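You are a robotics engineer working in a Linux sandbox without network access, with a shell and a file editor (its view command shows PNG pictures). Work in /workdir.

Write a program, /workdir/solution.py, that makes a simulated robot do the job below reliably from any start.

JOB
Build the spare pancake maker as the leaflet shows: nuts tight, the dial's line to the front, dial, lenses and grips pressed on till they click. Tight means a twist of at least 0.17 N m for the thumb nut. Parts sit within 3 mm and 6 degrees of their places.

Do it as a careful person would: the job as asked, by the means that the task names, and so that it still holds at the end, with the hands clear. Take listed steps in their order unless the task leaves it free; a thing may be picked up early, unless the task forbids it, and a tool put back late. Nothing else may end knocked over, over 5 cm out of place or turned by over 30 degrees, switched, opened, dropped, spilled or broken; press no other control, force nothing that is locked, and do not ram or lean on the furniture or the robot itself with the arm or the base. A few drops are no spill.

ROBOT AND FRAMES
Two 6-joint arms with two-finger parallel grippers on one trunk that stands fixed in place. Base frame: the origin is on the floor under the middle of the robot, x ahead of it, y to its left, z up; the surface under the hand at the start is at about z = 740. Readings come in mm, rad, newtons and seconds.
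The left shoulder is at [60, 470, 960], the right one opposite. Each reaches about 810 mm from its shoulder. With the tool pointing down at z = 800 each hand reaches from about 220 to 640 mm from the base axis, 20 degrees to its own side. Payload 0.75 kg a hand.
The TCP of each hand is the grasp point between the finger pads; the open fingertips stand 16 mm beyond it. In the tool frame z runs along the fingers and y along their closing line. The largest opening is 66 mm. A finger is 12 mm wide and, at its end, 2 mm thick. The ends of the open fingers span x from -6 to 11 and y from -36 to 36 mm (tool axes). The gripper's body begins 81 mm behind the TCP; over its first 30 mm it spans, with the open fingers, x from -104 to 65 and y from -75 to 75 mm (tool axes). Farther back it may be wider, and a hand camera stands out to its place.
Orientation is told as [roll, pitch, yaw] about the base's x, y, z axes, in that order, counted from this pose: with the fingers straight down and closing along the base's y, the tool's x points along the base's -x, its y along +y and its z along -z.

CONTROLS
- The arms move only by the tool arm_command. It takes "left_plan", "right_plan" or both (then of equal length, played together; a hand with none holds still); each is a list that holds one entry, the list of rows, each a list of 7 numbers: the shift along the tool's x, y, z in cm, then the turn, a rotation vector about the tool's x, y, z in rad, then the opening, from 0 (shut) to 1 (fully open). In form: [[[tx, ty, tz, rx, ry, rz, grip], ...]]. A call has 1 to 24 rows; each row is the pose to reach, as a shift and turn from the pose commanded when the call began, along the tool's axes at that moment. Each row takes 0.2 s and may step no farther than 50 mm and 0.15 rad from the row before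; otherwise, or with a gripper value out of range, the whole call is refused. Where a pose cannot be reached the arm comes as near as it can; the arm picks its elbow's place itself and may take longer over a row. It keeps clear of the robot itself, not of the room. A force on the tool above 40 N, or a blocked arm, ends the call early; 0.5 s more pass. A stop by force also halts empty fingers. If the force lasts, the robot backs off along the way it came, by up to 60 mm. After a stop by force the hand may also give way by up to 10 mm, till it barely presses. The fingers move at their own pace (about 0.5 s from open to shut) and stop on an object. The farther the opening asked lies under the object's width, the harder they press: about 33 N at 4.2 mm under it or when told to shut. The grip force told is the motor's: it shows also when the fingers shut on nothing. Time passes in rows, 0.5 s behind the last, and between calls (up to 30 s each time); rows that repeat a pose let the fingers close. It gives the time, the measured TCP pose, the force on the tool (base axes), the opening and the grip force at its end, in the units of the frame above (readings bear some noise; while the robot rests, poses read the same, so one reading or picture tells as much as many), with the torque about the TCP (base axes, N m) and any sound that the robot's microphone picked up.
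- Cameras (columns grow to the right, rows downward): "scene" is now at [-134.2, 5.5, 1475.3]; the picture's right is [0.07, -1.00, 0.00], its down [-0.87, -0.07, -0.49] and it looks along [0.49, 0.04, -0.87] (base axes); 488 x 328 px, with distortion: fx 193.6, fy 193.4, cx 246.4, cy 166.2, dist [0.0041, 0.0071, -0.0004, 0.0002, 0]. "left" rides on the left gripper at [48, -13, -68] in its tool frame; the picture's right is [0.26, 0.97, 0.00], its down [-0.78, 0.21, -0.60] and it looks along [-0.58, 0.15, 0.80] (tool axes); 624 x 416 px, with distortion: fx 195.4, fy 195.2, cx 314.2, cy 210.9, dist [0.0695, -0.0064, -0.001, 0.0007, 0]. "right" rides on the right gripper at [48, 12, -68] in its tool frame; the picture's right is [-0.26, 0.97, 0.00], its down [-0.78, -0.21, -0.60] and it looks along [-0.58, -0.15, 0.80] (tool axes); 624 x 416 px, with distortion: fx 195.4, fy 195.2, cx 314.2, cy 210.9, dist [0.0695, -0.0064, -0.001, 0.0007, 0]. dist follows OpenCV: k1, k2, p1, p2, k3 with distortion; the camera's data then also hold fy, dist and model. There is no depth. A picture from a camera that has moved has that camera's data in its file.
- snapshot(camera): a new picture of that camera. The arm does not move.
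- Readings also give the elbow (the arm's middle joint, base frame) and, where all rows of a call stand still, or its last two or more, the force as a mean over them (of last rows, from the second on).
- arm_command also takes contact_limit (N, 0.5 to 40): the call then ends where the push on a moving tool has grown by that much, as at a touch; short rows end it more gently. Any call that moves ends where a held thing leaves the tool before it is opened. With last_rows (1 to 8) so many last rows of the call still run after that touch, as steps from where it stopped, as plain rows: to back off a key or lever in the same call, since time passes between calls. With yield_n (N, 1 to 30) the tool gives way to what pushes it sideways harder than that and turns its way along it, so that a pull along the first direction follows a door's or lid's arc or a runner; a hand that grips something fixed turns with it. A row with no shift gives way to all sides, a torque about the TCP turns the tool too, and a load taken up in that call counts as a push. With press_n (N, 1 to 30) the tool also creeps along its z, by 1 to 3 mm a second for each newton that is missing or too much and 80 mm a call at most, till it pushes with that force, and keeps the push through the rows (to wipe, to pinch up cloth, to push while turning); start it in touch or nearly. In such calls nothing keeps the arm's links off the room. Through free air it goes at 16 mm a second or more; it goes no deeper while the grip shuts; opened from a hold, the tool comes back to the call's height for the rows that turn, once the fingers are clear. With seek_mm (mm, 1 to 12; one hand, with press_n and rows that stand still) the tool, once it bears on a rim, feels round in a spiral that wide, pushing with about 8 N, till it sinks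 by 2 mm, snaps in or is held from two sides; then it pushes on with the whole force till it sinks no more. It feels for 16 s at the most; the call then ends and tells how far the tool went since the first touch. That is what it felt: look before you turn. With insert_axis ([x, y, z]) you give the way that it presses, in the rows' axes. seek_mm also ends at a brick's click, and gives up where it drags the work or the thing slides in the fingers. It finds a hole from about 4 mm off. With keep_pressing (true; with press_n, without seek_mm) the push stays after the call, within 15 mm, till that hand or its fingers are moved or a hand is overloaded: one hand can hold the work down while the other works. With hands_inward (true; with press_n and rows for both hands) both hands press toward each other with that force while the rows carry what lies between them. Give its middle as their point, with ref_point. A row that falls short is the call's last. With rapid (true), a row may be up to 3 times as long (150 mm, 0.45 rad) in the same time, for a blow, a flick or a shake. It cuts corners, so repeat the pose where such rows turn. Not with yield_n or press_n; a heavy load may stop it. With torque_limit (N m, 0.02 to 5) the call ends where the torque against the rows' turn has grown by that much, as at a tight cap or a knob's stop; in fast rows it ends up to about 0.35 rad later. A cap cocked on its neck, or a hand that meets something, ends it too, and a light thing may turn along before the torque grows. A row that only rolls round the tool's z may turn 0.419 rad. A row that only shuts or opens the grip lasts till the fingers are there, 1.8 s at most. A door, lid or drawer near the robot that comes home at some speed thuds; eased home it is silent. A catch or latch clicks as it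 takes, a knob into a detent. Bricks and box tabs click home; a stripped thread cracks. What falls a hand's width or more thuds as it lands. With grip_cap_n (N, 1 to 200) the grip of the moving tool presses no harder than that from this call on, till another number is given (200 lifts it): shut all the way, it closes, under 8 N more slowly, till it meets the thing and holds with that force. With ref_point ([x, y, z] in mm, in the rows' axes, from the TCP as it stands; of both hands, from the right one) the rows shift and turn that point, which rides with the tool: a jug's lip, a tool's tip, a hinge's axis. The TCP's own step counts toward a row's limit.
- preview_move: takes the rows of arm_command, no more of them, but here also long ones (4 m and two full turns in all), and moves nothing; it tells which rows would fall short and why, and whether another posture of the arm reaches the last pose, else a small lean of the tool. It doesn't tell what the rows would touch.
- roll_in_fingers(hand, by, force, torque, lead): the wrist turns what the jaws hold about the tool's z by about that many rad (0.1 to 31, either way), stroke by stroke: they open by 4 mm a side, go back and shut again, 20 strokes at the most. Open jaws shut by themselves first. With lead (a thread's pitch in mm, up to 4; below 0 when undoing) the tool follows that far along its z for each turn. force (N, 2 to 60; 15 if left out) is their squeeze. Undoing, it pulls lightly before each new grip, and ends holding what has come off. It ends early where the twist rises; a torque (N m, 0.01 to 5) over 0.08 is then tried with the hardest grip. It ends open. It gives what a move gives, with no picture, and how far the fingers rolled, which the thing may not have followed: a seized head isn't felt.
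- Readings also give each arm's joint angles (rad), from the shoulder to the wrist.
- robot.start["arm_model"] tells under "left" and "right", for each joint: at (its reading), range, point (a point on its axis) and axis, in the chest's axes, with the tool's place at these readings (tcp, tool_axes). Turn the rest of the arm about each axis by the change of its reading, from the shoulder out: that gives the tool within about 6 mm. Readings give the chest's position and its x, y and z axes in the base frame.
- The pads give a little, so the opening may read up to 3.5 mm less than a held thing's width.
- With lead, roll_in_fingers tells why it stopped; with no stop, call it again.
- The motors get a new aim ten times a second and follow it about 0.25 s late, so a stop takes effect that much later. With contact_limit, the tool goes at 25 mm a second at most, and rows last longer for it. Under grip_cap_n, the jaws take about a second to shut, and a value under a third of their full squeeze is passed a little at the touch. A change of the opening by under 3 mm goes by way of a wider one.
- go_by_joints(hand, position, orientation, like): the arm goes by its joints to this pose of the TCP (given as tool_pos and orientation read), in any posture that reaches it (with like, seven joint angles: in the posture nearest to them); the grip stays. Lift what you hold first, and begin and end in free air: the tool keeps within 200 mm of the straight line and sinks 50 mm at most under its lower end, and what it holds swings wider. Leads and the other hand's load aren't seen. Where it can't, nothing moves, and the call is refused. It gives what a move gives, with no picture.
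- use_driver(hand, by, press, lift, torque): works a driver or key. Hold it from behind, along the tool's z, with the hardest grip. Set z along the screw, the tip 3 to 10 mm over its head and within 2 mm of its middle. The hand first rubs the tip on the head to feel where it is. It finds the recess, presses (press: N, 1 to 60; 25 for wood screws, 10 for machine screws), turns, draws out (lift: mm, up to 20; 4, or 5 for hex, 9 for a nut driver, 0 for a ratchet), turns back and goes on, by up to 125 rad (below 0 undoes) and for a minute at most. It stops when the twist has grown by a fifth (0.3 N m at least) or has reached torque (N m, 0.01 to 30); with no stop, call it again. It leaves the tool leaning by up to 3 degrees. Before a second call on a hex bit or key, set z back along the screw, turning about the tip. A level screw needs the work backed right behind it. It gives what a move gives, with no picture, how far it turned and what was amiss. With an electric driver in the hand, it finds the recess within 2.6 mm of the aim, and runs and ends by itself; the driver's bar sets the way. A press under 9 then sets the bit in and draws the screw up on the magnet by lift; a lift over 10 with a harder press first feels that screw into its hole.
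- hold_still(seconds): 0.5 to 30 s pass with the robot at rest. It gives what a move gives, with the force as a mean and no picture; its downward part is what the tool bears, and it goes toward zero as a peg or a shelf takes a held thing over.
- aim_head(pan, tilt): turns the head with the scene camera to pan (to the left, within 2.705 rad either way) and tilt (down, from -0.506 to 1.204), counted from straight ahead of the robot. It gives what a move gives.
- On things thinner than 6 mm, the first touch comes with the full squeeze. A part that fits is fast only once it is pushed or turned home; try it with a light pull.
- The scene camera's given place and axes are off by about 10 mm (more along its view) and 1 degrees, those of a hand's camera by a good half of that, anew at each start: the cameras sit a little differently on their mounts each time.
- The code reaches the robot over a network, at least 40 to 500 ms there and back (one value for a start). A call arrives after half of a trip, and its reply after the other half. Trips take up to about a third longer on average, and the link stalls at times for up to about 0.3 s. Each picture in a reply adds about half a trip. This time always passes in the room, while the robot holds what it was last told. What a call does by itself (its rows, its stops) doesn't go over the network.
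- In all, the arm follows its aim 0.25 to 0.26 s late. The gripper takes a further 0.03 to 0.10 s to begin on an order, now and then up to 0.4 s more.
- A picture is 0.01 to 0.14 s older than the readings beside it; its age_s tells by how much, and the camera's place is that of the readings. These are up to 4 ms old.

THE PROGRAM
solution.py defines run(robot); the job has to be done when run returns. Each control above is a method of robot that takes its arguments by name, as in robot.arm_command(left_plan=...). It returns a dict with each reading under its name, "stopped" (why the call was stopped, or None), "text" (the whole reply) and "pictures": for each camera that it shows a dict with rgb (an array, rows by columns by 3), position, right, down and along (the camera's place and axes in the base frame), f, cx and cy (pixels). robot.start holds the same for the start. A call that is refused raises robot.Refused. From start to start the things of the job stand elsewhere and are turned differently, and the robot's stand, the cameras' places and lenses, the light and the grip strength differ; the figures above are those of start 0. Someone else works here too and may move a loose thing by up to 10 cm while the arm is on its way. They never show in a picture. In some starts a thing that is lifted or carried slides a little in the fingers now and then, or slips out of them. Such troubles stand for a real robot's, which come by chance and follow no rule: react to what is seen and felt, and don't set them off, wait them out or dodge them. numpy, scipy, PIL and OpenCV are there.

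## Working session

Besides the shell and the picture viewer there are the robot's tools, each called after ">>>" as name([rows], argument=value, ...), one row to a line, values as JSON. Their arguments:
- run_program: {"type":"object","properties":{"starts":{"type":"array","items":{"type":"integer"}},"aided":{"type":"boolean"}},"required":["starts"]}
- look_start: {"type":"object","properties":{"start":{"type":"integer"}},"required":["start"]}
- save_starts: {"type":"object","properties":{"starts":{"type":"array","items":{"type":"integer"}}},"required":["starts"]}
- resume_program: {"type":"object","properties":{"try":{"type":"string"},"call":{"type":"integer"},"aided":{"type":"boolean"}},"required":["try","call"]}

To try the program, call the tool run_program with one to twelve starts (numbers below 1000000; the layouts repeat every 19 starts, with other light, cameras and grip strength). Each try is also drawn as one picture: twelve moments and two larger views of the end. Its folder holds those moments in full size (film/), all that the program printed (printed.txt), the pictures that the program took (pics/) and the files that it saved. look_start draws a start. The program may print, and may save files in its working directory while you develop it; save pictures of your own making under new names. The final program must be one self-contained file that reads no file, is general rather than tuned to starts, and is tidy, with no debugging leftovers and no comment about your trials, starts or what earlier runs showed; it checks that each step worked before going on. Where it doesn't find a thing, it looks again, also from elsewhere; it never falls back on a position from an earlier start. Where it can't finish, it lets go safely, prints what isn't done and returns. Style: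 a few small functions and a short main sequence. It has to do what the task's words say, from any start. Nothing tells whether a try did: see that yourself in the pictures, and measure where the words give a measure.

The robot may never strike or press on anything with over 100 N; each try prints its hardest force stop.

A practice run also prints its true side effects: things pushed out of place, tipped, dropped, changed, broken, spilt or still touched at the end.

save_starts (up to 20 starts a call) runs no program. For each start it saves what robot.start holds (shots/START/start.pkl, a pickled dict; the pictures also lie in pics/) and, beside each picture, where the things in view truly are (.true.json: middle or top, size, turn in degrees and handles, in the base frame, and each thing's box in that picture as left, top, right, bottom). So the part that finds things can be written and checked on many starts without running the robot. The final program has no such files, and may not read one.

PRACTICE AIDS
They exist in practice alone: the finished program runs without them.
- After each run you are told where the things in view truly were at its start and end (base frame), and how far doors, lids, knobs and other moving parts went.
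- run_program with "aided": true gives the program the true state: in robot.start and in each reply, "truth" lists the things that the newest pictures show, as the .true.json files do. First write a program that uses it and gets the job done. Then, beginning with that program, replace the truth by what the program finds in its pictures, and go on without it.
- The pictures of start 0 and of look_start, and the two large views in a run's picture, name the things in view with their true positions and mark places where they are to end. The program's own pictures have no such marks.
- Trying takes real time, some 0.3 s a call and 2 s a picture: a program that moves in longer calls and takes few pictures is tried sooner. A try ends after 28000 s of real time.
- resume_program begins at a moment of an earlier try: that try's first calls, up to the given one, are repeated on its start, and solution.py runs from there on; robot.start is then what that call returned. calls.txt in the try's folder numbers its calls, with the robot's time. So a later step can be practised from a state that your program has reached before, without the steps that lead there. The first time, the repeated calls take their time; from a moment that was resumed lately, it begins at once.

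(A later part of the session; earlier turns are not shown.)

```bash
cd /workdir; cat src/e_*.py src/f_*.py src/g_*.py
```

```text
# ---------------------------------------------------------------- the arm: kinematics and motion

SHOULDERS = {"left": np.array([60.0, 470.0, 960.0]), "right": np.array([60.0, -470.0, 960.0])}
UPPER_ARM, FOREARM, WRIST_TO_TOOL = np.array([60.0, 0.0, 300.0]), 299.7, 199.7
LOWEST = np.array([-2.9, -1.7, 0.42, -2.0, 0.35, -2.95])
HIGHEST = np.array([2.9, 1.15, 2.9, 2.0, 2.1, 2.95])
STIFFNESS = np.array([43, 265, 227, 10, 37, 10.4]) * 1000
FRICTION = np.array([5.0, 13.0, 6.0, 0.5, 1.0, 2.0]) / 1000
SCATTER = np.array([3.0, 1.5, 3.0, 3.0, 3.0, 3.0]) / 1000
MIRROR = {"left": np.array([-1, 1, 1, -1, 1, -1]), "right": np.ones(6)}
DOWN = np.diag([-1.0, 1.0, -1.0])
FULL_OPENING = 66.0


def about_y(angle):
    return turn((0, angle, 0))


def about_z(angle):
    return turn((0, 0, angle))


def tool_pose(side, joints):
    upper = about_z(joints[0]) @ about_y(joints[1])
    fore = upper @ about_y(joints[2])
    tool = fore @ about_z(joints[3]) @ about_y(joints[4]) @ about_z(joints[5])
    return pose(SHOULDERS[side] + upper @ UPPER_ARM + fore[:, 2] * FOREARM + tool[:, 2] * WRIST_TO_TOOL, tool)


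def joint_angles(side, tools):
    """The elbow-up postures for one or many tool poses. Beyond the reach the elbow comes out straight."""
    wrist = tools[..., :3, 3] - tools[..., :3, 2] * WRIST_TO_TOOL - SHOULDERS[side]
    upper, crank = norm(UPPER_ARM), math.atan2(UPPER_ARM[0], UPPER_ARM[2])
    bend = np.arccos(np.clip((norm(wrist) ** 2 - upper ** 2 - FOREARM ** 2) / (2 * upper * FOREARM), -1, 1))
    swing = np.arctan2(wrist[..., 1], wrist[..., 0])
    lift = np.arctan2(norm(wrist[..., :2]), wrist[..., 2])
    lift -= np.arctan2(FOREARM * np.sin(bend), upper + FOREARM * np.cos(bend))
    across = np.stack([-np.sin(swing), np.cos(swing), 0 * swing], -1)
    along = np.sin(lift + bend)[..., None] * np.cross(across, UP) + np.cos(lift + bend)[..., None] * UP
    hand = np.stack([np.cross(across, along), across, along], -2) @ tools[..., :3, :3]
    return np.stack([swing, lift - crank, bend + crank, np.arctan2(hand[..., 1, 2], hand[..., 0, 2]),
                     np.arccos(np.clip(hand[..., 2, 2], -1, 1)), np.arctan2(hand[..., 2, 1], -hand[..., 2, 0])], -1)


def jacobian(side, joints, point):
    """How a point of the tool shifts, and how the tool turns, with each joint; in the base's axes."""
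    tool, moved = tool_pose(side, joints), [tool_pose(side, joints + step) for step in 1e-5 * np.eye(6)]
    return np.array([np.r_[carry(other, point) - carry(tool, point), turn_vector(other[:3, :3] @ tool[:3, :3].T)]
                     for other in moved]).T / 1e-5


def own_sag(joints):
    """How far the command must lead each joint to bear the arm's weight."""
    reach = 60 * math.cos(joints[1]) + 300 * math.sin(joints[1]) + 300 * math.sin(joints[1] + joints[2])
    return np.array([0, -4e-5 * reach, -0.011 * math.sin(joints[1] + joints[2]), 0, 0, 0])


def hand_pose(side, place, yaw, lean=0.0):
    """Fingers down, turned by yaw, their tips leaning away from the shoulder."""
    outward = unit(np.r_[np.asarray(place, float)[:2] - SHOULDERS[side][:2], 0])
    return pose(place, turn(lean * np.cross(outward, UP)) @ about_z(yaw) @ DOWN)


class Arm:
    """Moves one arm in terms of its joint readings. The joints are soft, so each command leads its posture."""

    def __init__(self, robot, side):
        self.robot, self.side, self.grip, self.heard = robot, side, 1.0, ""
        self.note(robot.start)
        self.aim, self.aim_known, self.weight, self.weight_at = self.joints, False, 0.0, np.zeros(3)
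        self.bias, self.bias_doubt = np.zeros(6), np.full(6, 0.005 ** 2)

    def note(self, reply):
        """Takes in a reply. The joint readings are coarse, so they are blended with the tool's pose."""
        self.opening, self.heard = reply[self.side + "_opening"], self.heard + reply["text"].partition("heard:")[2]
        joints = np.delete(reply[self.side + "_joint angles"], 2) * MIRROR[self.side]
        tool, slopes = tool_pose(self.side, joints), jacobian(self.side, joints, np.zeros(3))
        spin = Rotation.from_euler("xyz", reply[self.side + "_orientation"]).as_matrix() @ DOWN @ tool[:3, :3].T
        miss = np.r_[reply[self.side + "_tool_pos"] - tool[:3, 3], turn_vector(spin)]
        self.joints = joints + slopes.T @ np.linalg.solve(slopes @ slopes.T + np.diag([300 ** 2] * 3 + [4] * 3), miss)

    def play(self, commands):
        """Sends one row per commanded posture."""
        for first in range(0, len(commands), 24):
            start, chunk = tool_pose(self.side, self.aim), commands[first:first + 24]
            rows = [[*(step_between(start, tool_pose(self.side, joints)) / (10, 10, 10, 1, 1, 1)).tolist(), self.grip]
                    for joints in chunk]
            reply = self.robot.arm_command(**{self.side + "_plan": [rows]})
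            self.note(reply)
            self.aim = chunk[-1]
            if reply["stopped"] or "out of reach" in reply["text"]:
                self.aim, self.aim_known = self.joints, False
                raise Trouble(f"the {self.side} arm stopped: {reply['stopped'] or 'out of reach'}")

    def rows(self, corners, pace):
        """Commands from the first corner on through the others, no farther apart than a row may step."""
        corners = np.array([corners[0], *np.clip(corners[1:], LOWEST - 0.07, HIGHEST + 0.07)])
        fine = np.vstack([corners[:1]] + [np.linspace(a, b, 5)[1:] for a, b in zip(corners, corners[1:])])
        tools = [tool_pose(self.side, joints) for joints in fine]
        steps = np.array([step_between(a, b) for a, b in zip(tools, tools[1:])])
        clock = np.r_[0, np.cumsum(np.maximum(norm(steps[:, :3]) / 44, norm(steps[:, 3:]) / 0.135) / pace + 1e-6)]
        ticks = np.linspace(0, clock[-1], int(clock[-1]) + 2)[1:]
        return list(np.array([np.interp(ticks, clock, column) for column in fine.T]).T)

    def jump(self, joints):
        """Goes to a command in free air. Afterwards the commanded pose is known, whatever it was before."""
        tool, like = tool_pose(self.side, joints), np.insert(joints * MIRROR[self.side], 2, 0.0)
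        spin = Rotation.from_matrix(tool[:3, :3] @ DOWN).as_euler("xyz")
        self.note(self.robot.go_by_joints(hand=self.side, position=tool[:3, 3].tolist(), orientation=spin.tolist(),
                                          like=like.tolist()))
        self.aim, self.aim_known = joints, True

    def set_opening(self, width):
        self.grip = float(np.clip(width / FULL_OPENING, 0, 1))
        self.play([self.aim] * 4)

    def give(self, joints, force, point):
        """How far the command must lead the joints for a point of the tool to push with that force."""
        return jacobian(self.side, joints, point)[:3].T @ force / STIFFNESS

    def balanced(self, joints):
        """The command that holds a posture."""
        load = self.give(joints, UP * self.weight, self.weight_at) if self.weight else 0
        return joints + own_sag(joints) + self.bias + load

    def move(self, *legs, learn=True):
        """Goes along legs, each a list of postures and a pace, and comes to rest. Learns how the joints sag."""
        commands, last = [self.aim], self.joints
        for postures, pace in legs:
            corners = commands[-1:]
            for posture in postures:
                moving = np.abs(posture - last) > 0.0005
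                lead = np.sign(posture - last) * FRICTION * moving
                corners, last = corners + [self.balanced(last) + lead, self.balanced(posture) + lead], posture
            commands += self.rows(corners, pace)
            commands += commands[-1:]
        self.bias_doubt += (0.01 * min(norm(last - self.joints), 0.5)) ** 2 + 0.0005 ** 2
        self.play(commands[1:] + commands[-1:] + self.rows([commands[-1], self.balanced(last)], 1))
        if learn:
            gain = self.bias_doubt / (self.bias_doubt + SCATTER ** 2) * moving
            self.bias += gain * np.clip(last - self.joints, -0.02, 0.02)
            self.bias_doubt *= 1 - gain

    def press(self, force, point):
        """Pushes a point of the tool down for a moment."""
        lead = self.give(self.joints, -UP * force, point)
        pushed = self.balanced(self.joints) + lead + np.tanh(lead / 0.001) * FRICTION
        self.play(self.rows([self.aim, pushed], 0.15) + [pushed] * 2)

    def relax(self):
        self.play(self.rows([self.aim, self.balanced(self.joints)], 0.3))

# ---------------------------------------------------------------- what is known: one Kalman filter over arms and parts

class Belief:
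    """One Gaussian over the small errors of several estimates."""

    def __init__(self):
        self.covariance, self.estimates = np.zeros((0, 0)), []

    def add(self, value, sigmas):
        estimate = Estimate(value, np.arange(6) + len(self.covariance))
        self.estimates.append(estimate)
        self.covariance = np.pad(self.covariance, (0, 6))
        self.blur(estimate, sigmas)
        return estimate

    def blur(self, estimate, sigmas, keep=1.0, axes=np.eye(6)):
        """Keeps a share of what is known about an estimate and adds new doubt along the axes."""
        self.covariance[estimate.slots] *= keep
        self.covariance[:, estimate.slots] *= keep
        self.covariance[np.ix_(estimate.slots, estimate.slots)] += axes * np.square(sigmas) @ axes.T

    def predict(self, function, estimates):
        """A pose that depends on some estimates, and its covariance with all errors and with itself."""
        expected, slopes = function(), np.zeros((6, len(self.covariance)))
        for estimate in estimates:
            value = estimate.value
            for slot, step in zip(estimate.slots, 1e-4 * np.eye(6)):
                estimate.move(step)
                slopes[:, slot] = step_between(expected, function()) / 1e-4
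                estimate.value = value
        cross = self.covariance @ slopes.T
        return expected, cross, slopes @ cross + np.diag([1e-4] * 3 + [1e-8] * 3)

    def learn(self, prediction, found):
        expected, cross, spread = prediction
        gain = cross @ np.linalg.inv(spread)
        correction = gain @ step_between(expected, found.frame)
        for estimate in self.estimates:
            estimate.move(correction[estimate.slots])
        left = np.linalg.inv(np.linalg.inv(spread) + found.information)
        self.covariance -= gain @ (spread - left) @ gain.T


@dataclass(eq=False)
class Estimate:
    """A pose, or six numbers."""
    value: np.ndarray
    slots: np.ndarray

    def move(self, step):
        self.value = nudged(self.value, step) if self.value.ndim == 2 else self.value + step


def finger_mask(view, mount, opening):
    mask = np.zeros(view.hidden.shape, np.uint8)
    mask[-80:] = 1
    for side, points in itertools.product(SIDES, (WEDGE + KNUCKLE[:1], KNUCKLE)):
        pixels = view.project(carry(inverse(mount), on_finger(points, side, opening)))
        cv2.fillConvexPoly(mask, cv2.convexHull(np.rint(pixels).astype(np.int32)), 1)
    return cv2.dilate(mask, np.ones((7, 7), np.uint8)) > 0


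# ---------------------------------------------------------------- a hand with its camera, and the parts that it sees

WOBBLE = np.array([0.6, 0.6, 0.9, 0.003, 0.003, 0.0015])
SHOVE = np.array([1.0, 1.0, 0.0, 0.0, 0.0, 0.012])
SLIDE = np.array([1.0, 0.15, 1.0, 0.008, 0.04, 0.015])
PINCH = np.array([1.0, 0.0, 10.0])


@dataclass(eq=False)
class Part:
    """A part whose place is known relative to its carrier: the table (None), a hand or the housing."""
    kind: str
    place: Estimate
    carrier: object = None
    seat: np.ndarray = None

    def frame(self):
        return self.carrier.frame() @ self.place.value if self.carrier else self.place.value

    def estimates(self):
        return [self.place] + (self.carrier.estimates() if self.carrier else [])


class Hand(Arm):
    """An arm that knows how wrong its readings are, and so moves in terms of true poses."""

    def __init__(self, robot, side, belief):
        super().__init__(robot, side)
        self.belief, self.looked_from, self.view, self.held = belief, self.joints, None, None
        mount = inverse(tool_pose(side, self.joints)) @ View(robot.start["pictures"][side]).told
        self.offsets = belief.add(np.zeros(6), [0.04] * 6)
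        self.stand = belief.add(np.eye(4), (3, 2, 2, 0, 0, 0))
        self.wobble = belief.add(np.zeros(6), WOBBLE)
        self.mount = belief.add(mount, (4, 4, 7, 0.007, 0.007, 0.007))

    def frame(self, joints=None):
        joints = self.joints if joints is None else joints
        return nudged(self.stand.value @ tool_pose(self.side, joints + self.offsets.value), self.wobble.value)

    def camera(self):
        return self.frame() @ self.mount.value

    def estimates(self):
        return [self.offsets, self.stand, self.wobble]

    def posture(self, tools):
        bare = inverse(self.stand.value) @ tools @ inverse(nudged(np.eye(4), self.wobble.value))
        return joint_angles(self.side, bare) - self.offsets.value

    def look(self):
        self.view = View(self.robot.snapshot(camera=self.side)["pictures"][self.side])
        self.view.hidden = finger_mask(self.view, self.mount.value, self.opening)
        keep = 0.98 * math.exp(-norm(self.joints - self.looked_from) / 0.5)
        self.belief.blur(self.wobble, WOBBLE * math.sqrt(1 - keep ** 2), keep)
        self.wobble.value, self.looked_from = self.wobble.value * keep, self.joints

    def straight(self, start, end):
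        """Postures along the straight line between two tool poses."""
        way = step_between(start, end)
        return [self.posture(nudged(start, way * share)) for share in np.linspace(0, 1, int(norm(way) / 25) + 2)[1:]]

    def rise(self, height, pace=0.3):
        self.move((self.straight(self.frame(), shifted(self.frame(), UP * height)), pace))
        if not self.aim_known:
            self.jump(self.aim)

    def miss(self, tool, point):
        """How far a point of the tool, and its heading, are from where they would be at that pose."""
        here = self.frame()
        return np.r_[carry(tool, point) - carry(here, point), turn_vector(tool[:3, :3] @ here[:3, :3].T)]

    def toward(self, tool, point):
        """The posture for a pose nearby. Small errors of the sticky shoulder and elbow are made up for by the wrist."""
        change = self.posture(tool) - self.joints
        if np.abs(change).max() < 0.04:
            slopes = jacobian(self.side, self.joints + self.offsets.value, point)
            change[[0, 2]] *= np.abs(change[[0, 2]]) > (0.004, 0.007)
            free = [1, 3, 4, 5]
            left = self.miss(tool, point) - slopes[:, [0, 2]] @ change[[0, 2]]
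            change[free] = np.linalg.solve(slopes[np.ix_([0, 1, 2, 5], free)], left[[0, 1, 2, 5]])
        return self.joints + change

    def settle(self, tool, point=PINCH, within=1.0, tries=4):
        """Steps to a pose till the point is within so many mm."""
        for _ in range(tries):
            miss = self.miss(tool, point)
            if norm(miss[:2]) < within and abs(miss[2]) < max(within, 1) and norm(miss[3:]) < 0.025:
                break
            self.move(([self.toward(tool, point)], 0.35))

    def tap(self, tool, point, depth):
        """Goes down through a pose and that much farther by the shoulder alone, so that it passes the pose exactly."""
        posture = self.toward(tool, point)
        posture[1] -= depth / jacobian(self.side, posture, point)[2, 1]
        self.move(([posture], 0.15), learn=False)


class Bench:
    """Both hands and all the parts."""

    def __init__(self, robot):
        self.robot, self.belief, self.parts = robot, Belief(), []
        self.hands = [Hand(robot, side, self.belief) for side in SHOULDERS]

    def add(self, kind, frame, sigmas):
        self.parts.append(Part(kind, self.belief.add(frame, sigmas)))
        return self.parts[-1]

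    def named(self, kind):
        return next(part for part in self.parts if part.kind == kind)

    def loose(self, kind):
        return [part for part in self.parts if part.kind == kind and part.seat is None]

    def hand_over(self, part, carrier, frame, sigmas):
        """From now on the part, which is at that pose, moves with the carrier."""
        part.carrier, part.place.value = carrier, inverse(carrier.frame()) @ frame if carrier else frame
        self.belief.blur(part.place, sigmas, 0)

    def loosen(self, part, scale):
        """Allows for a part's having slid in the fingers or on what it stands on."""
        if isinstance(part.carrier, Hand):
            self.belief.blur(part.place, SLIDE * scale, axes=adjoint(inverse(part.place.value) @ pose(PINCH)))
        else:
            self.belief.blur(part.place, SHOVE * scale)

    def see(self, hand, part, tries=3, surprise=math.inf):
        """Matches a part to the hand's last picture and learns from it. Returns whether it was there."""
        def relative(thing=part):
            return inverse(hand.camera()) @ thing.frame()
        prediction = self.belief.predict(relative, {hand.mount, *hand.estimates(), *part.estimates()})
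        others = [(MODELS[other.kind], relative(other)) for other in self.parts
                  if other is not part and norm(other.frame()[:2, 3] - part.frame()[:2, 3]) < 200]
        found = fit(hand.view, MODELS[part.kind], prediction[0], prediction[2], others, tries)
        step = step_between(prediction[0], found.frame)
        if found.quality < 0.5 or step @ np.linalg.solve(prediction[2], step) > surprise:
            return False
        self.belief.learn(prediction, found)
        return True

    def track(self, hand, part):
        """Sees a part, allowing more and more for its having moved."""
        if self.see(hand, part, 1, 25):
            return
        for scale in (2, 6):
            self.loosen(part, scale)
            if self.see(hand, part, 4):
                return
        raise Lost(part)

    def find_fingers(self, hand, pictures):
        """Finds how the camera sits on the hand from the fingers in the mean of several pictures."""
        view = View(dict(pictures[0], rgb=np.mean([picture["rgb"] for picture in pictures], 0)))
        prediction = self.belief.predict(lambda: inverse(hand.mount.value), [hand.mount])
        found = fit(view, MODELS["fingers"], prediction[0], prediction[2], tries=6)
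        self.belief.learn(prediction, found)
        return found.quality
```

```bash
cd /workdir; cat src/i_*.py src/j_*.py src/k_*.py
```

```text
# ---------------------------------------------------------------- the leaflet, and how each part is held

@dataclass(eq=False)
class Step:
    """A part goes to a seat in the housing's frame. It may catch at the gates, which are heights over the seat."""
    kind: str
    seat: np.ndarray
    gates: tuple
    base: str = "housing"
    finish: str = "rest"


LEAFLET = [
    Step("fuse", upright(FUSE, PANEL, 10), (4.8,)),
    Step("thermostat", upright(0, PANEL, 10), (4.8,)),
    Step("cover", upright(0, PANEL, 10), (16, 4.8)),
    Step("green lens", upright(LAMP, PANEL, 38), (8,), "cover", "click"),
    Step("red lens", upright(-LAMP, PANEL, 38), (8,), "cover", "click"),
    Step("dial", upright(0, PANEL, 39), (11,), "thermostat", "click"),
    Step("shield", upright(0, 0, 10.4), (20.5,)),
    *[Step("insulator", upright(*at, 12), (19,)) for at in PINS],
    Step("element", upright(0, 0, 29.5), (9,)),
    Step("plate", upright(0, 0, 42.4), (15,)),
    *[Step("nut", upright(*at, 47.4), (10,), finish="screw") for at in STUDS],
    *[Step("grip", upright(*at, 47.4), (26,), "plate", "click") for at in PEGS],
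]


@dataclass
class Hold:
    """The part's width between the fingers, the height of the pinch, the spots as (x, y, degrees of the closing line),
    how many turns of the part look alike, how far the hand may lean, and the part's weight in N."""
    width: float
    height: float
    spots: list
    symmetry: int
    lean: float = 0.5
    weight: float = 0.0


ALL_ROUND = [(0, 0, degrees) for degrees in range(0, 180, 15)]
HOLDS = {
    "housing": Hold(28.8, 31, [(*at, 135) for at in STUDS], 1),
    "fuse": Hold(14, 13.5, [(0, 0, 0)], 2),
    "thermostat": Hold(34, 16, [(0, 0, 0)], 1),
    "cover": Hold(54, 24, [(30 * s, 0, 90) for s in SIDES], 1),
    "green lens": Hold(16, 10.5, ALL_ROUND, 24),
    "red lens": Hold(16, 10.5, ALL_ROUND, 24),
    "dial": Hold(28, 11, ALL_ROUND, 1),
    "shield": Hold(22, 14, ALL_ROUND, 3),
    "insulator": Hold(34, 11.5, ALL_ROUND, 24),
    "element": Hold(7.8, 4, [(*polar(58, degrees), degrees) for degrees in (5, 30, 150, 175)], 1),
    "plate": Hold(12, 13, [(*at, 0) for at in PEGS], 2, weight=4.1),
    "nut": Hold(24, 13, ALL_ROUND, 24, lean=0.1),
    "grip": Hold(26, 18, ALL_ROUND, 24),
}


# ---------------------------------------------------------------- choosing grasps and places

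HARD = 9.0


@functools.cache
def relief(kind):
    """Points on a part as it looks from above."""
    eye = 1e5 * UP
    spots = np.array([(x, y, 0) for x in np.arange(-130, 131, 2.0) for y in np.arange(-160, 131, 2.0)])
    depth = first_hit([(MODELS[kind], np.eye(4))], eye, spots - eye)[0]
    return eye + (spots - eye)[np.isfinite(depth)] * depth[np.isfinite(depth), None]


def height_of(kind):
    return relief(kind)[:, 2].max()


def radius_of(kind):
    return norm(relief(kind)[:, :2]).max()


def surfaces(parts):
    return np.vstack([carry(part.frame(), relief(part.kind)) for part in parts])


@functools.cache
def hand_points(opening):
    """Points on the outside of the fingers and under the gripper's body and camera."""
    finger = [(x + along * (16 - z) / 50, out * (2 + 0.36 * (16 - z)), z)
              for z in (16, 12, 8, 3, -3, -10, -20, -34, -50, -65)
              for x, along, out in ((-5, -18, 0.3), (1, -2, 1), (7, 10, 1), (7, 10, 0))]
    body = [(x, y, -81) for x in np.linspace(-104, 65, 9) for y in np.linspace(-75, 75, 8)]
    camera = [(x, y, -62) for x in (45, 70) for y in (-30, 0, 30)]
    return np.vstack([on_finger(finger, side, opening) for side in SIDES] + [body, camera])


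@functools.cache
def grasps(kind):
    """The tool poses, in the part's frame, at which it can be held."""
    hold = HOLDS[kind]
    return np.array([pose((x, y, hold.height), about_z(math.radians(degrees + flip)) @ about_y(lean) @ DOWN) @ pose(-PINCH)
                     for (x, y, degrees), flip, lean in itertools.product(hold.spots, (-90, 90), np.arange(-4, 5) * 0.12)
                     if abs(lean) < hold.lean])


def turns(count):
    return np.array([upright(0, 0, 0, 2 * math.pi * k / count) for k in range(count)])


def strain(bench, tools):
    """For both hands, the cost of working at tool poses: near the joints' limits, leaning, or seeing from aslant."""
    costs = []
    for hand in bench.hands:
        joints = hand.posture(tools)
        slack = np.maximum(np.minimum(joints - LOWEST, HIGHEST - joints) - 0.05, 1e-9)
        sight = (tools[..., 2, :3] * hand.mount.value[:3, 2]).sum(-1)
        costs.append((0.06 / slack).sum(-1) + 3 * np.arccos(np.clip(-tools[..., 2, 2], -1, 1)) + (1 + sight))
    return np.array(costs)


def awkwardness(bench, tools, opening, things):
    """The strain, and the cost of coming close to the points of other things."""
    costs = strain(bench, tools)
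    usable = costs.min(0) < HARD
    points = np.einsum("nij,pj->npi", tools[usable][:, :3, :3], hand_points(opening)) + tools[usable][:, None, :3, 3]
    gaps = np.minimum(cKDTree(things).query(points, distance_upper_bound=12)[0], points[..., 2] - TABLE + 6)
    costs[:, usable] += 6 / np.maximum(gaps.min(1, initial=12) - 1, 1e-9) - 0.5
    return costs


def pick_costs(bench, part):
    """Hands x grasps."""
    others = [other for other in bench.parts if other is not part]
    opening = min(HOLDS[part.kind].width + 14, FULL_OPENING)
    return awkwardness(bench, part.frame() @ grasps(part.kind), opening, surfaces(others))


def seat_costs(bench, step, site):
    """Hands x grasps x turns of the seat, with the housing at that site and built up to that step."""
    hold, earlier = HOLDS[step.kind], LEAFLET[:LEAFLET.index(step)]
    things = [carry(site @ done.seat, relief(done.kind)) for done in earlier] + [carry(site, relief("housing"))]
    things += [surfaces([part]) for part in bench.parts if part.kind in ("rest", "plate", "shield") and not part.carrier
               and part.kind != step.kind]
    tools = site @ step.seat @ turns(hold.symmetry) @ grasps(step.kind)[:, None]
    distinct, index = np.unique(tools.reshape(-1, 4, 4).round(3) + 0.0, axis=0, return_inverse=True)
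    return awkwardness(bench, distinct, hold.width + 6, np.vstack(things))[:, index.reshape(tools.shape[:2])]


@dataclass
class Plan:
    cost: float
    part: Part
    hand: Hand
    grasp: np.ndarray
    goal: np.ndarray


def best_plan(bench, part, goals, costs):
    """The cheapest entry of the costs, which are hands x grasps x goals."""
    hand, grasp, goal = np.unravel_index(costs.argmin(), costs.shape)
    return Plan(costs.min(), part, bench.hands[hand], grasps(part.kind)[grasp], goals[goal])


def direct_plan(bench, part, step, site):
    """The best way to take a part straight to its seat. The goal is given in the housing's frame."""
    costs = pick_costs(bench, part)[..., None] + seat_costs(bench, step, site)
    return best_plan(bench, part, step.seat @ turns(HOLDS[part.kind].symmetry), costs)


def free_spots(bench, part, keep_clear):
    """Places where a part can be set down: on the table, and on the hot plate once that is in."""
    grid = np.array([(x, y, TABLE) for x in range(240, 620, 25) for y in range(-500, 501, 25)], float)
    others = [other for other in bench.parts if other is not part]
    room = cKDTree(np.vstack([surfaces(others)[:, :2], keep_clear])).query(grid[:, :2])[0]
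    margin = radius_of(part.kind)
    spots = list(grid[(room > margin + 35) & (bench.inside_table(grid) > margin + 15)])
    plate = bench.named("plate")
    if plate.seat is not None and all(norm(other.frame()[:2, 3] - plate.frame()[:2, 3]) > 80 or other.seat is not None
                                      for other in others if other.kind != "housing"):
        spots += [carry(plate.frame(), (x, y, 5)) for x in (-30, 0, 30) for y in (-30, 0, 30)]
    return spots


def relay_plan(bench, part, onward, keep_clear=np.zeros((0, 2))):
    """The best way to set a part down somewhere else, given the costs (hands x grasps) of going on from there."""
    goals = np.array([pose(spot) @ turned for spot in free_spots(bench, part, keep_clear) for turned in turns(8)])
    if not len(goals):
        raise Trouble(f"there is no room to set the {part.kind} down")
    there = strain(bench, goals @ grasps(part.kind)[:, None])
    later = np.minimum((there + onward[..., None]).min((0, 1)), 2 * HARD)
    way = norm(goals[:, :2, 3] - part.frame()[:2, 3]) / 300
    return best_plan(bench, part, goals, pick_costs(bench, part)[..., None] + there + later + way)


# ---------------------------------------------------------------- choosing where the housing is to stand

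FOOTPRINT = np.array([(0, 0, 96), *[(x, y, 25) for x in (-35, 0, 35) for y in (-100, -137)],
                      *[(*at, 15) for at in STUDS]])


def on_the_way(start, end, pivot, share):
    """The housing's pose when it has been dragged by the pivot for that share of the way."""
    place = carry(start, pivot) * (1 - share) + carry(end, pivot) * share
    return upright(*place, yaw_of(start) + share * wrap(yaw_of(end) - yaw_of(start))) @ pose(-pivot)


def swept(start, end, pivot):
    """The discs (x, y, radius) that the housing covers on its way: shares x discs x 3."""
    centres = FOOTPRINT * (1, 1, 0)
    return np.array([np.c_[carry(on_the_way(start, end, pivot, share), centres)[:, :2], FOOTPRINT[:, 2]]
                     for share in np.linspace(0, 1, 8)])


def in_the_way(outline, discs):
    """Whether the housing would come nearer to a part's outline than is safe, and than it is now."""
    gaps = (outline.query(discs[..., :2])[0] - discs[..., 2]).min(1)
    return gaps.min() < min(22, gaps[0] - 3)


def reach_cost(bench, steps, sites):
    """How hard the remaining steps would be with the housing at each of the sites."""
    total, shoulders = np.zeros(len(sites)), np.array(list(SHOULDERS.values()))[:, None, :2]
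    for step in steps:
        hold = HOLDS[step.kind]
        spots = carry(step.seat, [(x, y, 0) for x, y, _ in hold.spots])
        places = np.einsum("nij,pj->npi", sites[:, :2, :3], spots) + sites[:, None, :2, 3]
        distance = norm(places - shoulders[:, None]).min(-1)
        costs = (np.maximum(distance - 530, 0) / (20 if step.finish == "screw" else 45)) ** 2
        nearest = norm(np.array([part.frame()[:2, 3] for part in bench.loose(step.kind)]) - shoulders).min(1)
        out_of_reach = nearest > max(nearest.min(), 560 if step.finish == "screw" else 640)
        total += (costs + (2 if step.kind in ("nut", "grip") else 6) * out_of_reach[:, None]).min(0)
    return total


def site_plan(bench, steps):
    """Where to drag the housing so that the arms reach all that is left to do, and which parts are in the way."""
    housing, start = bench.named("housing"), bench.named("housing").frame()
    sites = np.array([upright(x, y, TABLE, yaw_of(start) + yaw) for x in range(330, 520, 15)
                      for y in range(-120, 121, 15) for yaw in np.arange(-6, 7) * 0.2])
    corners = np.einsum("nij,pj->npi", sites[:, :3, :2], FOOTPRINT[:, :2]) + sites[:, None, :3, 3]
    sites = sites[(bench.inside_table(corners) > FOOTPRINT[:, 2] - 5).all(1)]
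    costs = reach_cost(bench, steps, sites) + np.array([3 * abs(wrap(yaw_of(site) - yaw_of(start))) for site in sites])
    outlines = {part: cKDTree(surfaces([part])[:, :2]) for part in bench.parts if not part.carrier and part is not housing}
    taking, best = pick_costs(bench, housing), None
    for index in np.argsort(costs)[:400]:
        holding = taking + strain(bench, sites[index] @ grasps("housing"))
        plan = best_plan(bench, housing, [sites[index]], holding[..., None] / 2 + costs[index])
        discs = swept(start, plan.goal, carry(plan.grasp, PINCH) * (1, 1, 0))
        blockers = [part for part, outline in outlines.items() if in_the_way(outline, discs)]
        plan.cost += sum(1.5 if radius_of(part.kind) < 65 else 30 for part in blockers)
        if best is None or plan.cost < best[0].cost:
            best = plan, blockers, discs.reshape(-1, 3)
    return best


# ---------------------------------------------------------------- taking, carrying and setting down

def lowest_point(hand, tool):
    points = hand_points(FULL_OPENING)
    if hand.held:
        points = np.vstack([points, carry(hand.held.place.value, relief(hand.held.kind)[::7] * (1, 1, 0))])
    return carry(tool, points)[:, 2].min()


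def travel(bench, hand, tool):
    """Goes up, across over all the parts, and down to the pose."""
    for other in bench.hands:
        if other is not hand and abs(other.frame()[1, 3]) < 380 + 0.5 * abs(tool[1, 3]) * (other.frame()[1, 3] * tool[1, 3] > 0):
            park(bench, other)
    cruise = surfaces([part for part in bench.parts if part is not hand.held])[:, 2].max() + 18
    way = [hand.frame(joints) for joints in np.linspace(hand.joints, hand.posture(tool), 10)]
    way = [shifted(frame, UP * max(cruise - lowest_point(hand, frame), 0)) for frame in way]
    if not hand.aim_known:
        hand.rise(way[0][2, 3] - hand.frame()[2, 3])
    pace = 0.4 if hand.weight else 0.7 if hand.held else 1.0
    hand.move((hand.straight(hand.frame(), way[0]), pace / 2), ([hand.posture(frame) for frame in way[1:]], pace),
              (hand.straight(way[-1], tool), pace / 2))


def park(bench, hand):
    """Takes the hand out of the other one's way."""
    hand.rise(max(TABLE + 130 - hand.frame()[2, 3], 0), 0.6)
    hand.move(([hand.posture(hand_pose(hand.side, SHOULDERS[hand.side] + (300, 0, -20), 0))], 1.0))


def grasp(bench, plan):
    """Closes the hand on a part, looking twice on the way down."""
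    hand, part, hold = plan.hand, plan.part, HOLDS[plan.part.kind]
    planned, clear = part.frame(), min(height_of(part.kind) - hold.height, 16) + 6

    def over(height):
        return shifted(part.frame() @ plan.grasp, UP * height)
    hand.grip = min((hold.width + 16) / FULL_OPENING, 1.0)
    travel(bench, hand, over(clear + 40))
    hand.look()
    bench.track(hand, part)
    if norm(step_between(planned, part.frame()) * (1, 1, 1, 0, 0, 40)) > 15:
        raise Trouble(f"the {part.kind} has been moved")
    hand.settle(over(clear + 6), within=2.0)
    hand.look()
    bench.track(hand, part)
    hand.settle(over(clear + 4), within=2.5)
    hand.move((hand.straight(hand.frame(), over(0)), 0.25))
    hand.settle(over(0), within=1.0)
    hand.set_opening(0)
    if not hold.width - 4 < hand.opening < hold.width + 2:
        let_go(hand, hold.width)
        raise Trouble(f"the fingers missed the {part.kind}")
    aside = carry(inverse(hand.frame()) @ over(0), PINCH)[1] * hand.frame()[:3, 1]
    bench.hand_over(part, hand, shifted(part.frame(), -aside), (0.6, 0.6, 0.5, 0.008, 0.008, 0.025))
    hand.held = part


def pick(bench, plan):
    """Lifts a part and sees how it sits in the fingers."""
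    grasp(bench, plan)
    hand, part = plan.hand, plan.part
    hand.weight, hand.weight_at = HOLDS[part.kind].weight, part.place.value[:3, 3]
    hand.rise(30, 0.25)
    hand.look()
    bench.loosen(part, 0.5)
    bench.track(hand, part)


def let_go(hand, width):
    hand.held, hand.weight = None, 0.0
    hand.relax()
    hand.set_opening(width + 12)
    hand.rise(40)


def holding(hand, frame):
    """The tool pose that brings the held part to a pose, and the point of the tool that the part stands on."""
    return frame @ inverse(hand.held.place.value), hand.held.place.value[:3, 3]


def put_down(bench, hand, goal):
    """Stands the held part on a flat place."""
    part = hand.held
    travel(bench, hand, holding(hand, shifted(goal, UP * 25))[0])
    hand.look()
    bench.loosen(part, 1)
    bench.track(hand, part)
    hand.settle(*holding(hand, shifted(goal, UP * 4)), within=3)
    hand.tap(*holding(hand, goal), 3)
    frame = part.frame()
    bench.hand_over(part, None, upright(*frame[:2, 3], goal[2, 3], yaw_of(frame)), (1, 1, 0.2, 0.002, 0.002, 0.04))
    let_go(hand, HOLDS[part.kind].width)
    hand.look()
    bench.track(hand, part)


def relay(bench, plan):
    if plan.cost > 4 * HARD:
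        raise Trouble(f"the {plan.part.kind} is out of reach")
    pick(bench, plan)
    put_down(bench, plan.hand, plan.goal)


def drag_housing(bench, plan):
    """Slides the housing to the plan's goal by one of its bosses."""
    hand, housing = plan.hand, plan.part
    grasp(bench, plan)
    start, pivot = housing.frame(), carry(plan.grasp, PINCH) * (1, 1, 0)
    way = step_between(start, plan.goal)
    for share in np.linspace(0, 1, int(norm(way[:3]) / 30 + abs(way[5]) / 0.25) + 2)[1:]:
        hand.bias_doubt += 0.01 ** 2
        hand.move((hand.straight(hand.frame(), holding(hand, on_the_way(start, plan.goal, pivot, share))[0]), 0.15))
        frame = housing.frame()
        bench.hand_over(housing, None, upright(*frame[:2, 3], TABLE, yaw_of(frame)), (4, 4, 1, 0.01, 0.01, 0.06))
        hand.look()
        bench.track(hand, housing)
        bench.hand_over(housing, hand, housing.frame(), (1, 1, 1, 0.01, 0.01, 0.01))
    frame = housing.frame()
    bench.hand_over(housing, None, upright(*frame[:2, 3], TABLE, yaw_of(frame)), (3, 3, 0.2, 0.001, 0.001, 0.03))
    hand.bias[:] = 0
    let_go(hand, HOLDS["housing"].width)
    hand.look()
    bench.track(hand, housing)


# ---------------------------------------------------------------- fitting a part

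NUDGES = [(0, 0), (0, 0), (1.1, 0), (-1.1, 0), (0, 1.1), (0, -1.1), (2, 0), (-2, 0), (1.2, 1.4), (-1.2, -1.4),
          (1.2, -1.4), (-1.2, 1.4)]


def seat_frame(bench, step, seat):
    """Where a seat is now; it goes with the part that it is on."""
    base = bench.named(step.base)
    return base.frame() @ (seat if base.seat is None else inverse(base.seat) @ seat)


def check_view(bench, hand, step, slide):
    """Looks at the housing and the held part."""
    hand.look()
    bench.loosen(bench.named("housing"), 0.3)
    bench.track(hand, bench.named("housing"))
    if step.base != "housing":
        bench.see(hand, bench.named(step.base), 1, 25)
    if hand.held:
        bench.loosen(hand.held, slide)
        bench.track(hand, hand.held)


def lower(bench, hand, step, seat):
    """Lowers the held part through its gates. Where it catches, it is lifted and tried a little to one side."""
    def at(height, nudge=(0, 0)):
        ahead = unit(hand.camera()[:3, 2] * (1, 1, 0))
        return holding(hand, shifted(seat_frame(bench, step, seat), UP * height + nudge[0] * ahead
                                     + nudge[1] * np.cross(UP, ahead)))

    def height():
        return -hand.miss(*at(0))[2]
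    travel(bench, hand, at(step.gates[0] + 25)[0])
    check_view(bench, hand, step, 1)
    for gate in step.gates:
        for nudge in NUDGES:
            hand.settle(*at(gate + 3), within=1.0)
            check_view(bench, hand, step, 0.3)
            hand.settle(*at(gate + 2.5, nudge), within=0.8, tries=2)
            hand.tap(*at(gate, nudge), 4.5)
            if height() < gate - 2.4:
                break
        else:
            raise Trouble(f"the {step.kind} does not go in")
    while height() > 3:
        before = height()
        hand.move(([hand.toward(*at(max(before - 7, -1)))], 0.15), learn=False)
        if height() > before - 1.5:
            break
    return height


def press_home(hand, step):
    """Presses the held part onto its seat; one that clicks, ever harder till it does."""
    hand.weight, point = 0.0, hand.held.place.value[:3, 3]
    for force in (4, 8, 12, 17, 23) if step.finish == "click" else (3,):
        hand.press(force, point)
        if "snap" in hand.heard:
            return
    if step.finish == "click":
        raise Trouble(f"the {step.kind} did not click")


def screw_down(bench, hand):
    """Turns the held nut on till it is tight."""
    hand.press(3, PINCH)
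    for _ in range(4):
        reply = bench.robot.roll_in_fingers(hand=hand.side, by=15, force=15, torque=0.25, lead=2)
        hand.note(reply)
        hand.aim, hand.aim_known, hand.grip = hand.joints, False, hand.opening / FULL_OPENING
        if "tight" in reply["text"]:
            return


def fit_part(bench, plan, step):
    """Takes a part to its seat and checks that it is there."""
    hand, part, housing = plan.hand, plan.part, bench.named("housing")
    pick(bench, plan)
    hand.heard = ""
    lower(bench, hand, step, plan.goal)
    if step.finish == "screw":
        screw_down(bench, hand)
    else:
        press_home(hand, step)
    bench.hand_over(part, housing, seat_frame(bench, step, step.seat), (0.8, 0.8, 1.5, 0.02, 0.02, 0.02))
    let_go(hand, HOLDS[part.kind].width)
    check_view(bench, hand, step, 0)
    bench.track(hand, part)
    part.seat = step.seat


# ---------------------------------------------------------------- the job

def move_housing(bench, steps):
    """Clears the way and drags the housing to where the arms reach all that is left to do."""
    plan, blockers, discs = site_plan(bench, steps)
    way = np.vstack([disc[:2] + [polar(disc[2] * share, degrees) for degrees in range(0, 360, 15) for share in (0.4, 1)]
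                     for disc in discs])
    for part in blockers:
        step = [step for step in steps if step.kind == part.kind][bench.loose(part.kind).index(part)]
        relay(bench, relay_plan(bench, part, seat_costs(bench, step, plan.goal).min(2), way))
    drag_housing(bench, plan)


def assemble(bench, steps):
    """Does the first of the steps."""
    step = steps[0]
    for _ in range(6):
        site = bench.named("housing").frame()
        plan = min((direct_plan(bench, part, step, site) for part in bench.loose(step.kind)), key=lambda p: p.cost)
        if plan.cost < HARD:
            return fit_part(bench, plan, step)
        onward = seat_costs(bench, step, site).min(2)
        relay(bench, min((relay_plan(bench, part, onward) for part in bench.loose(step.kind)), key=lambda p: p.cost))
    raise Trouble(f"the {step.kind} could not be fitted")
```

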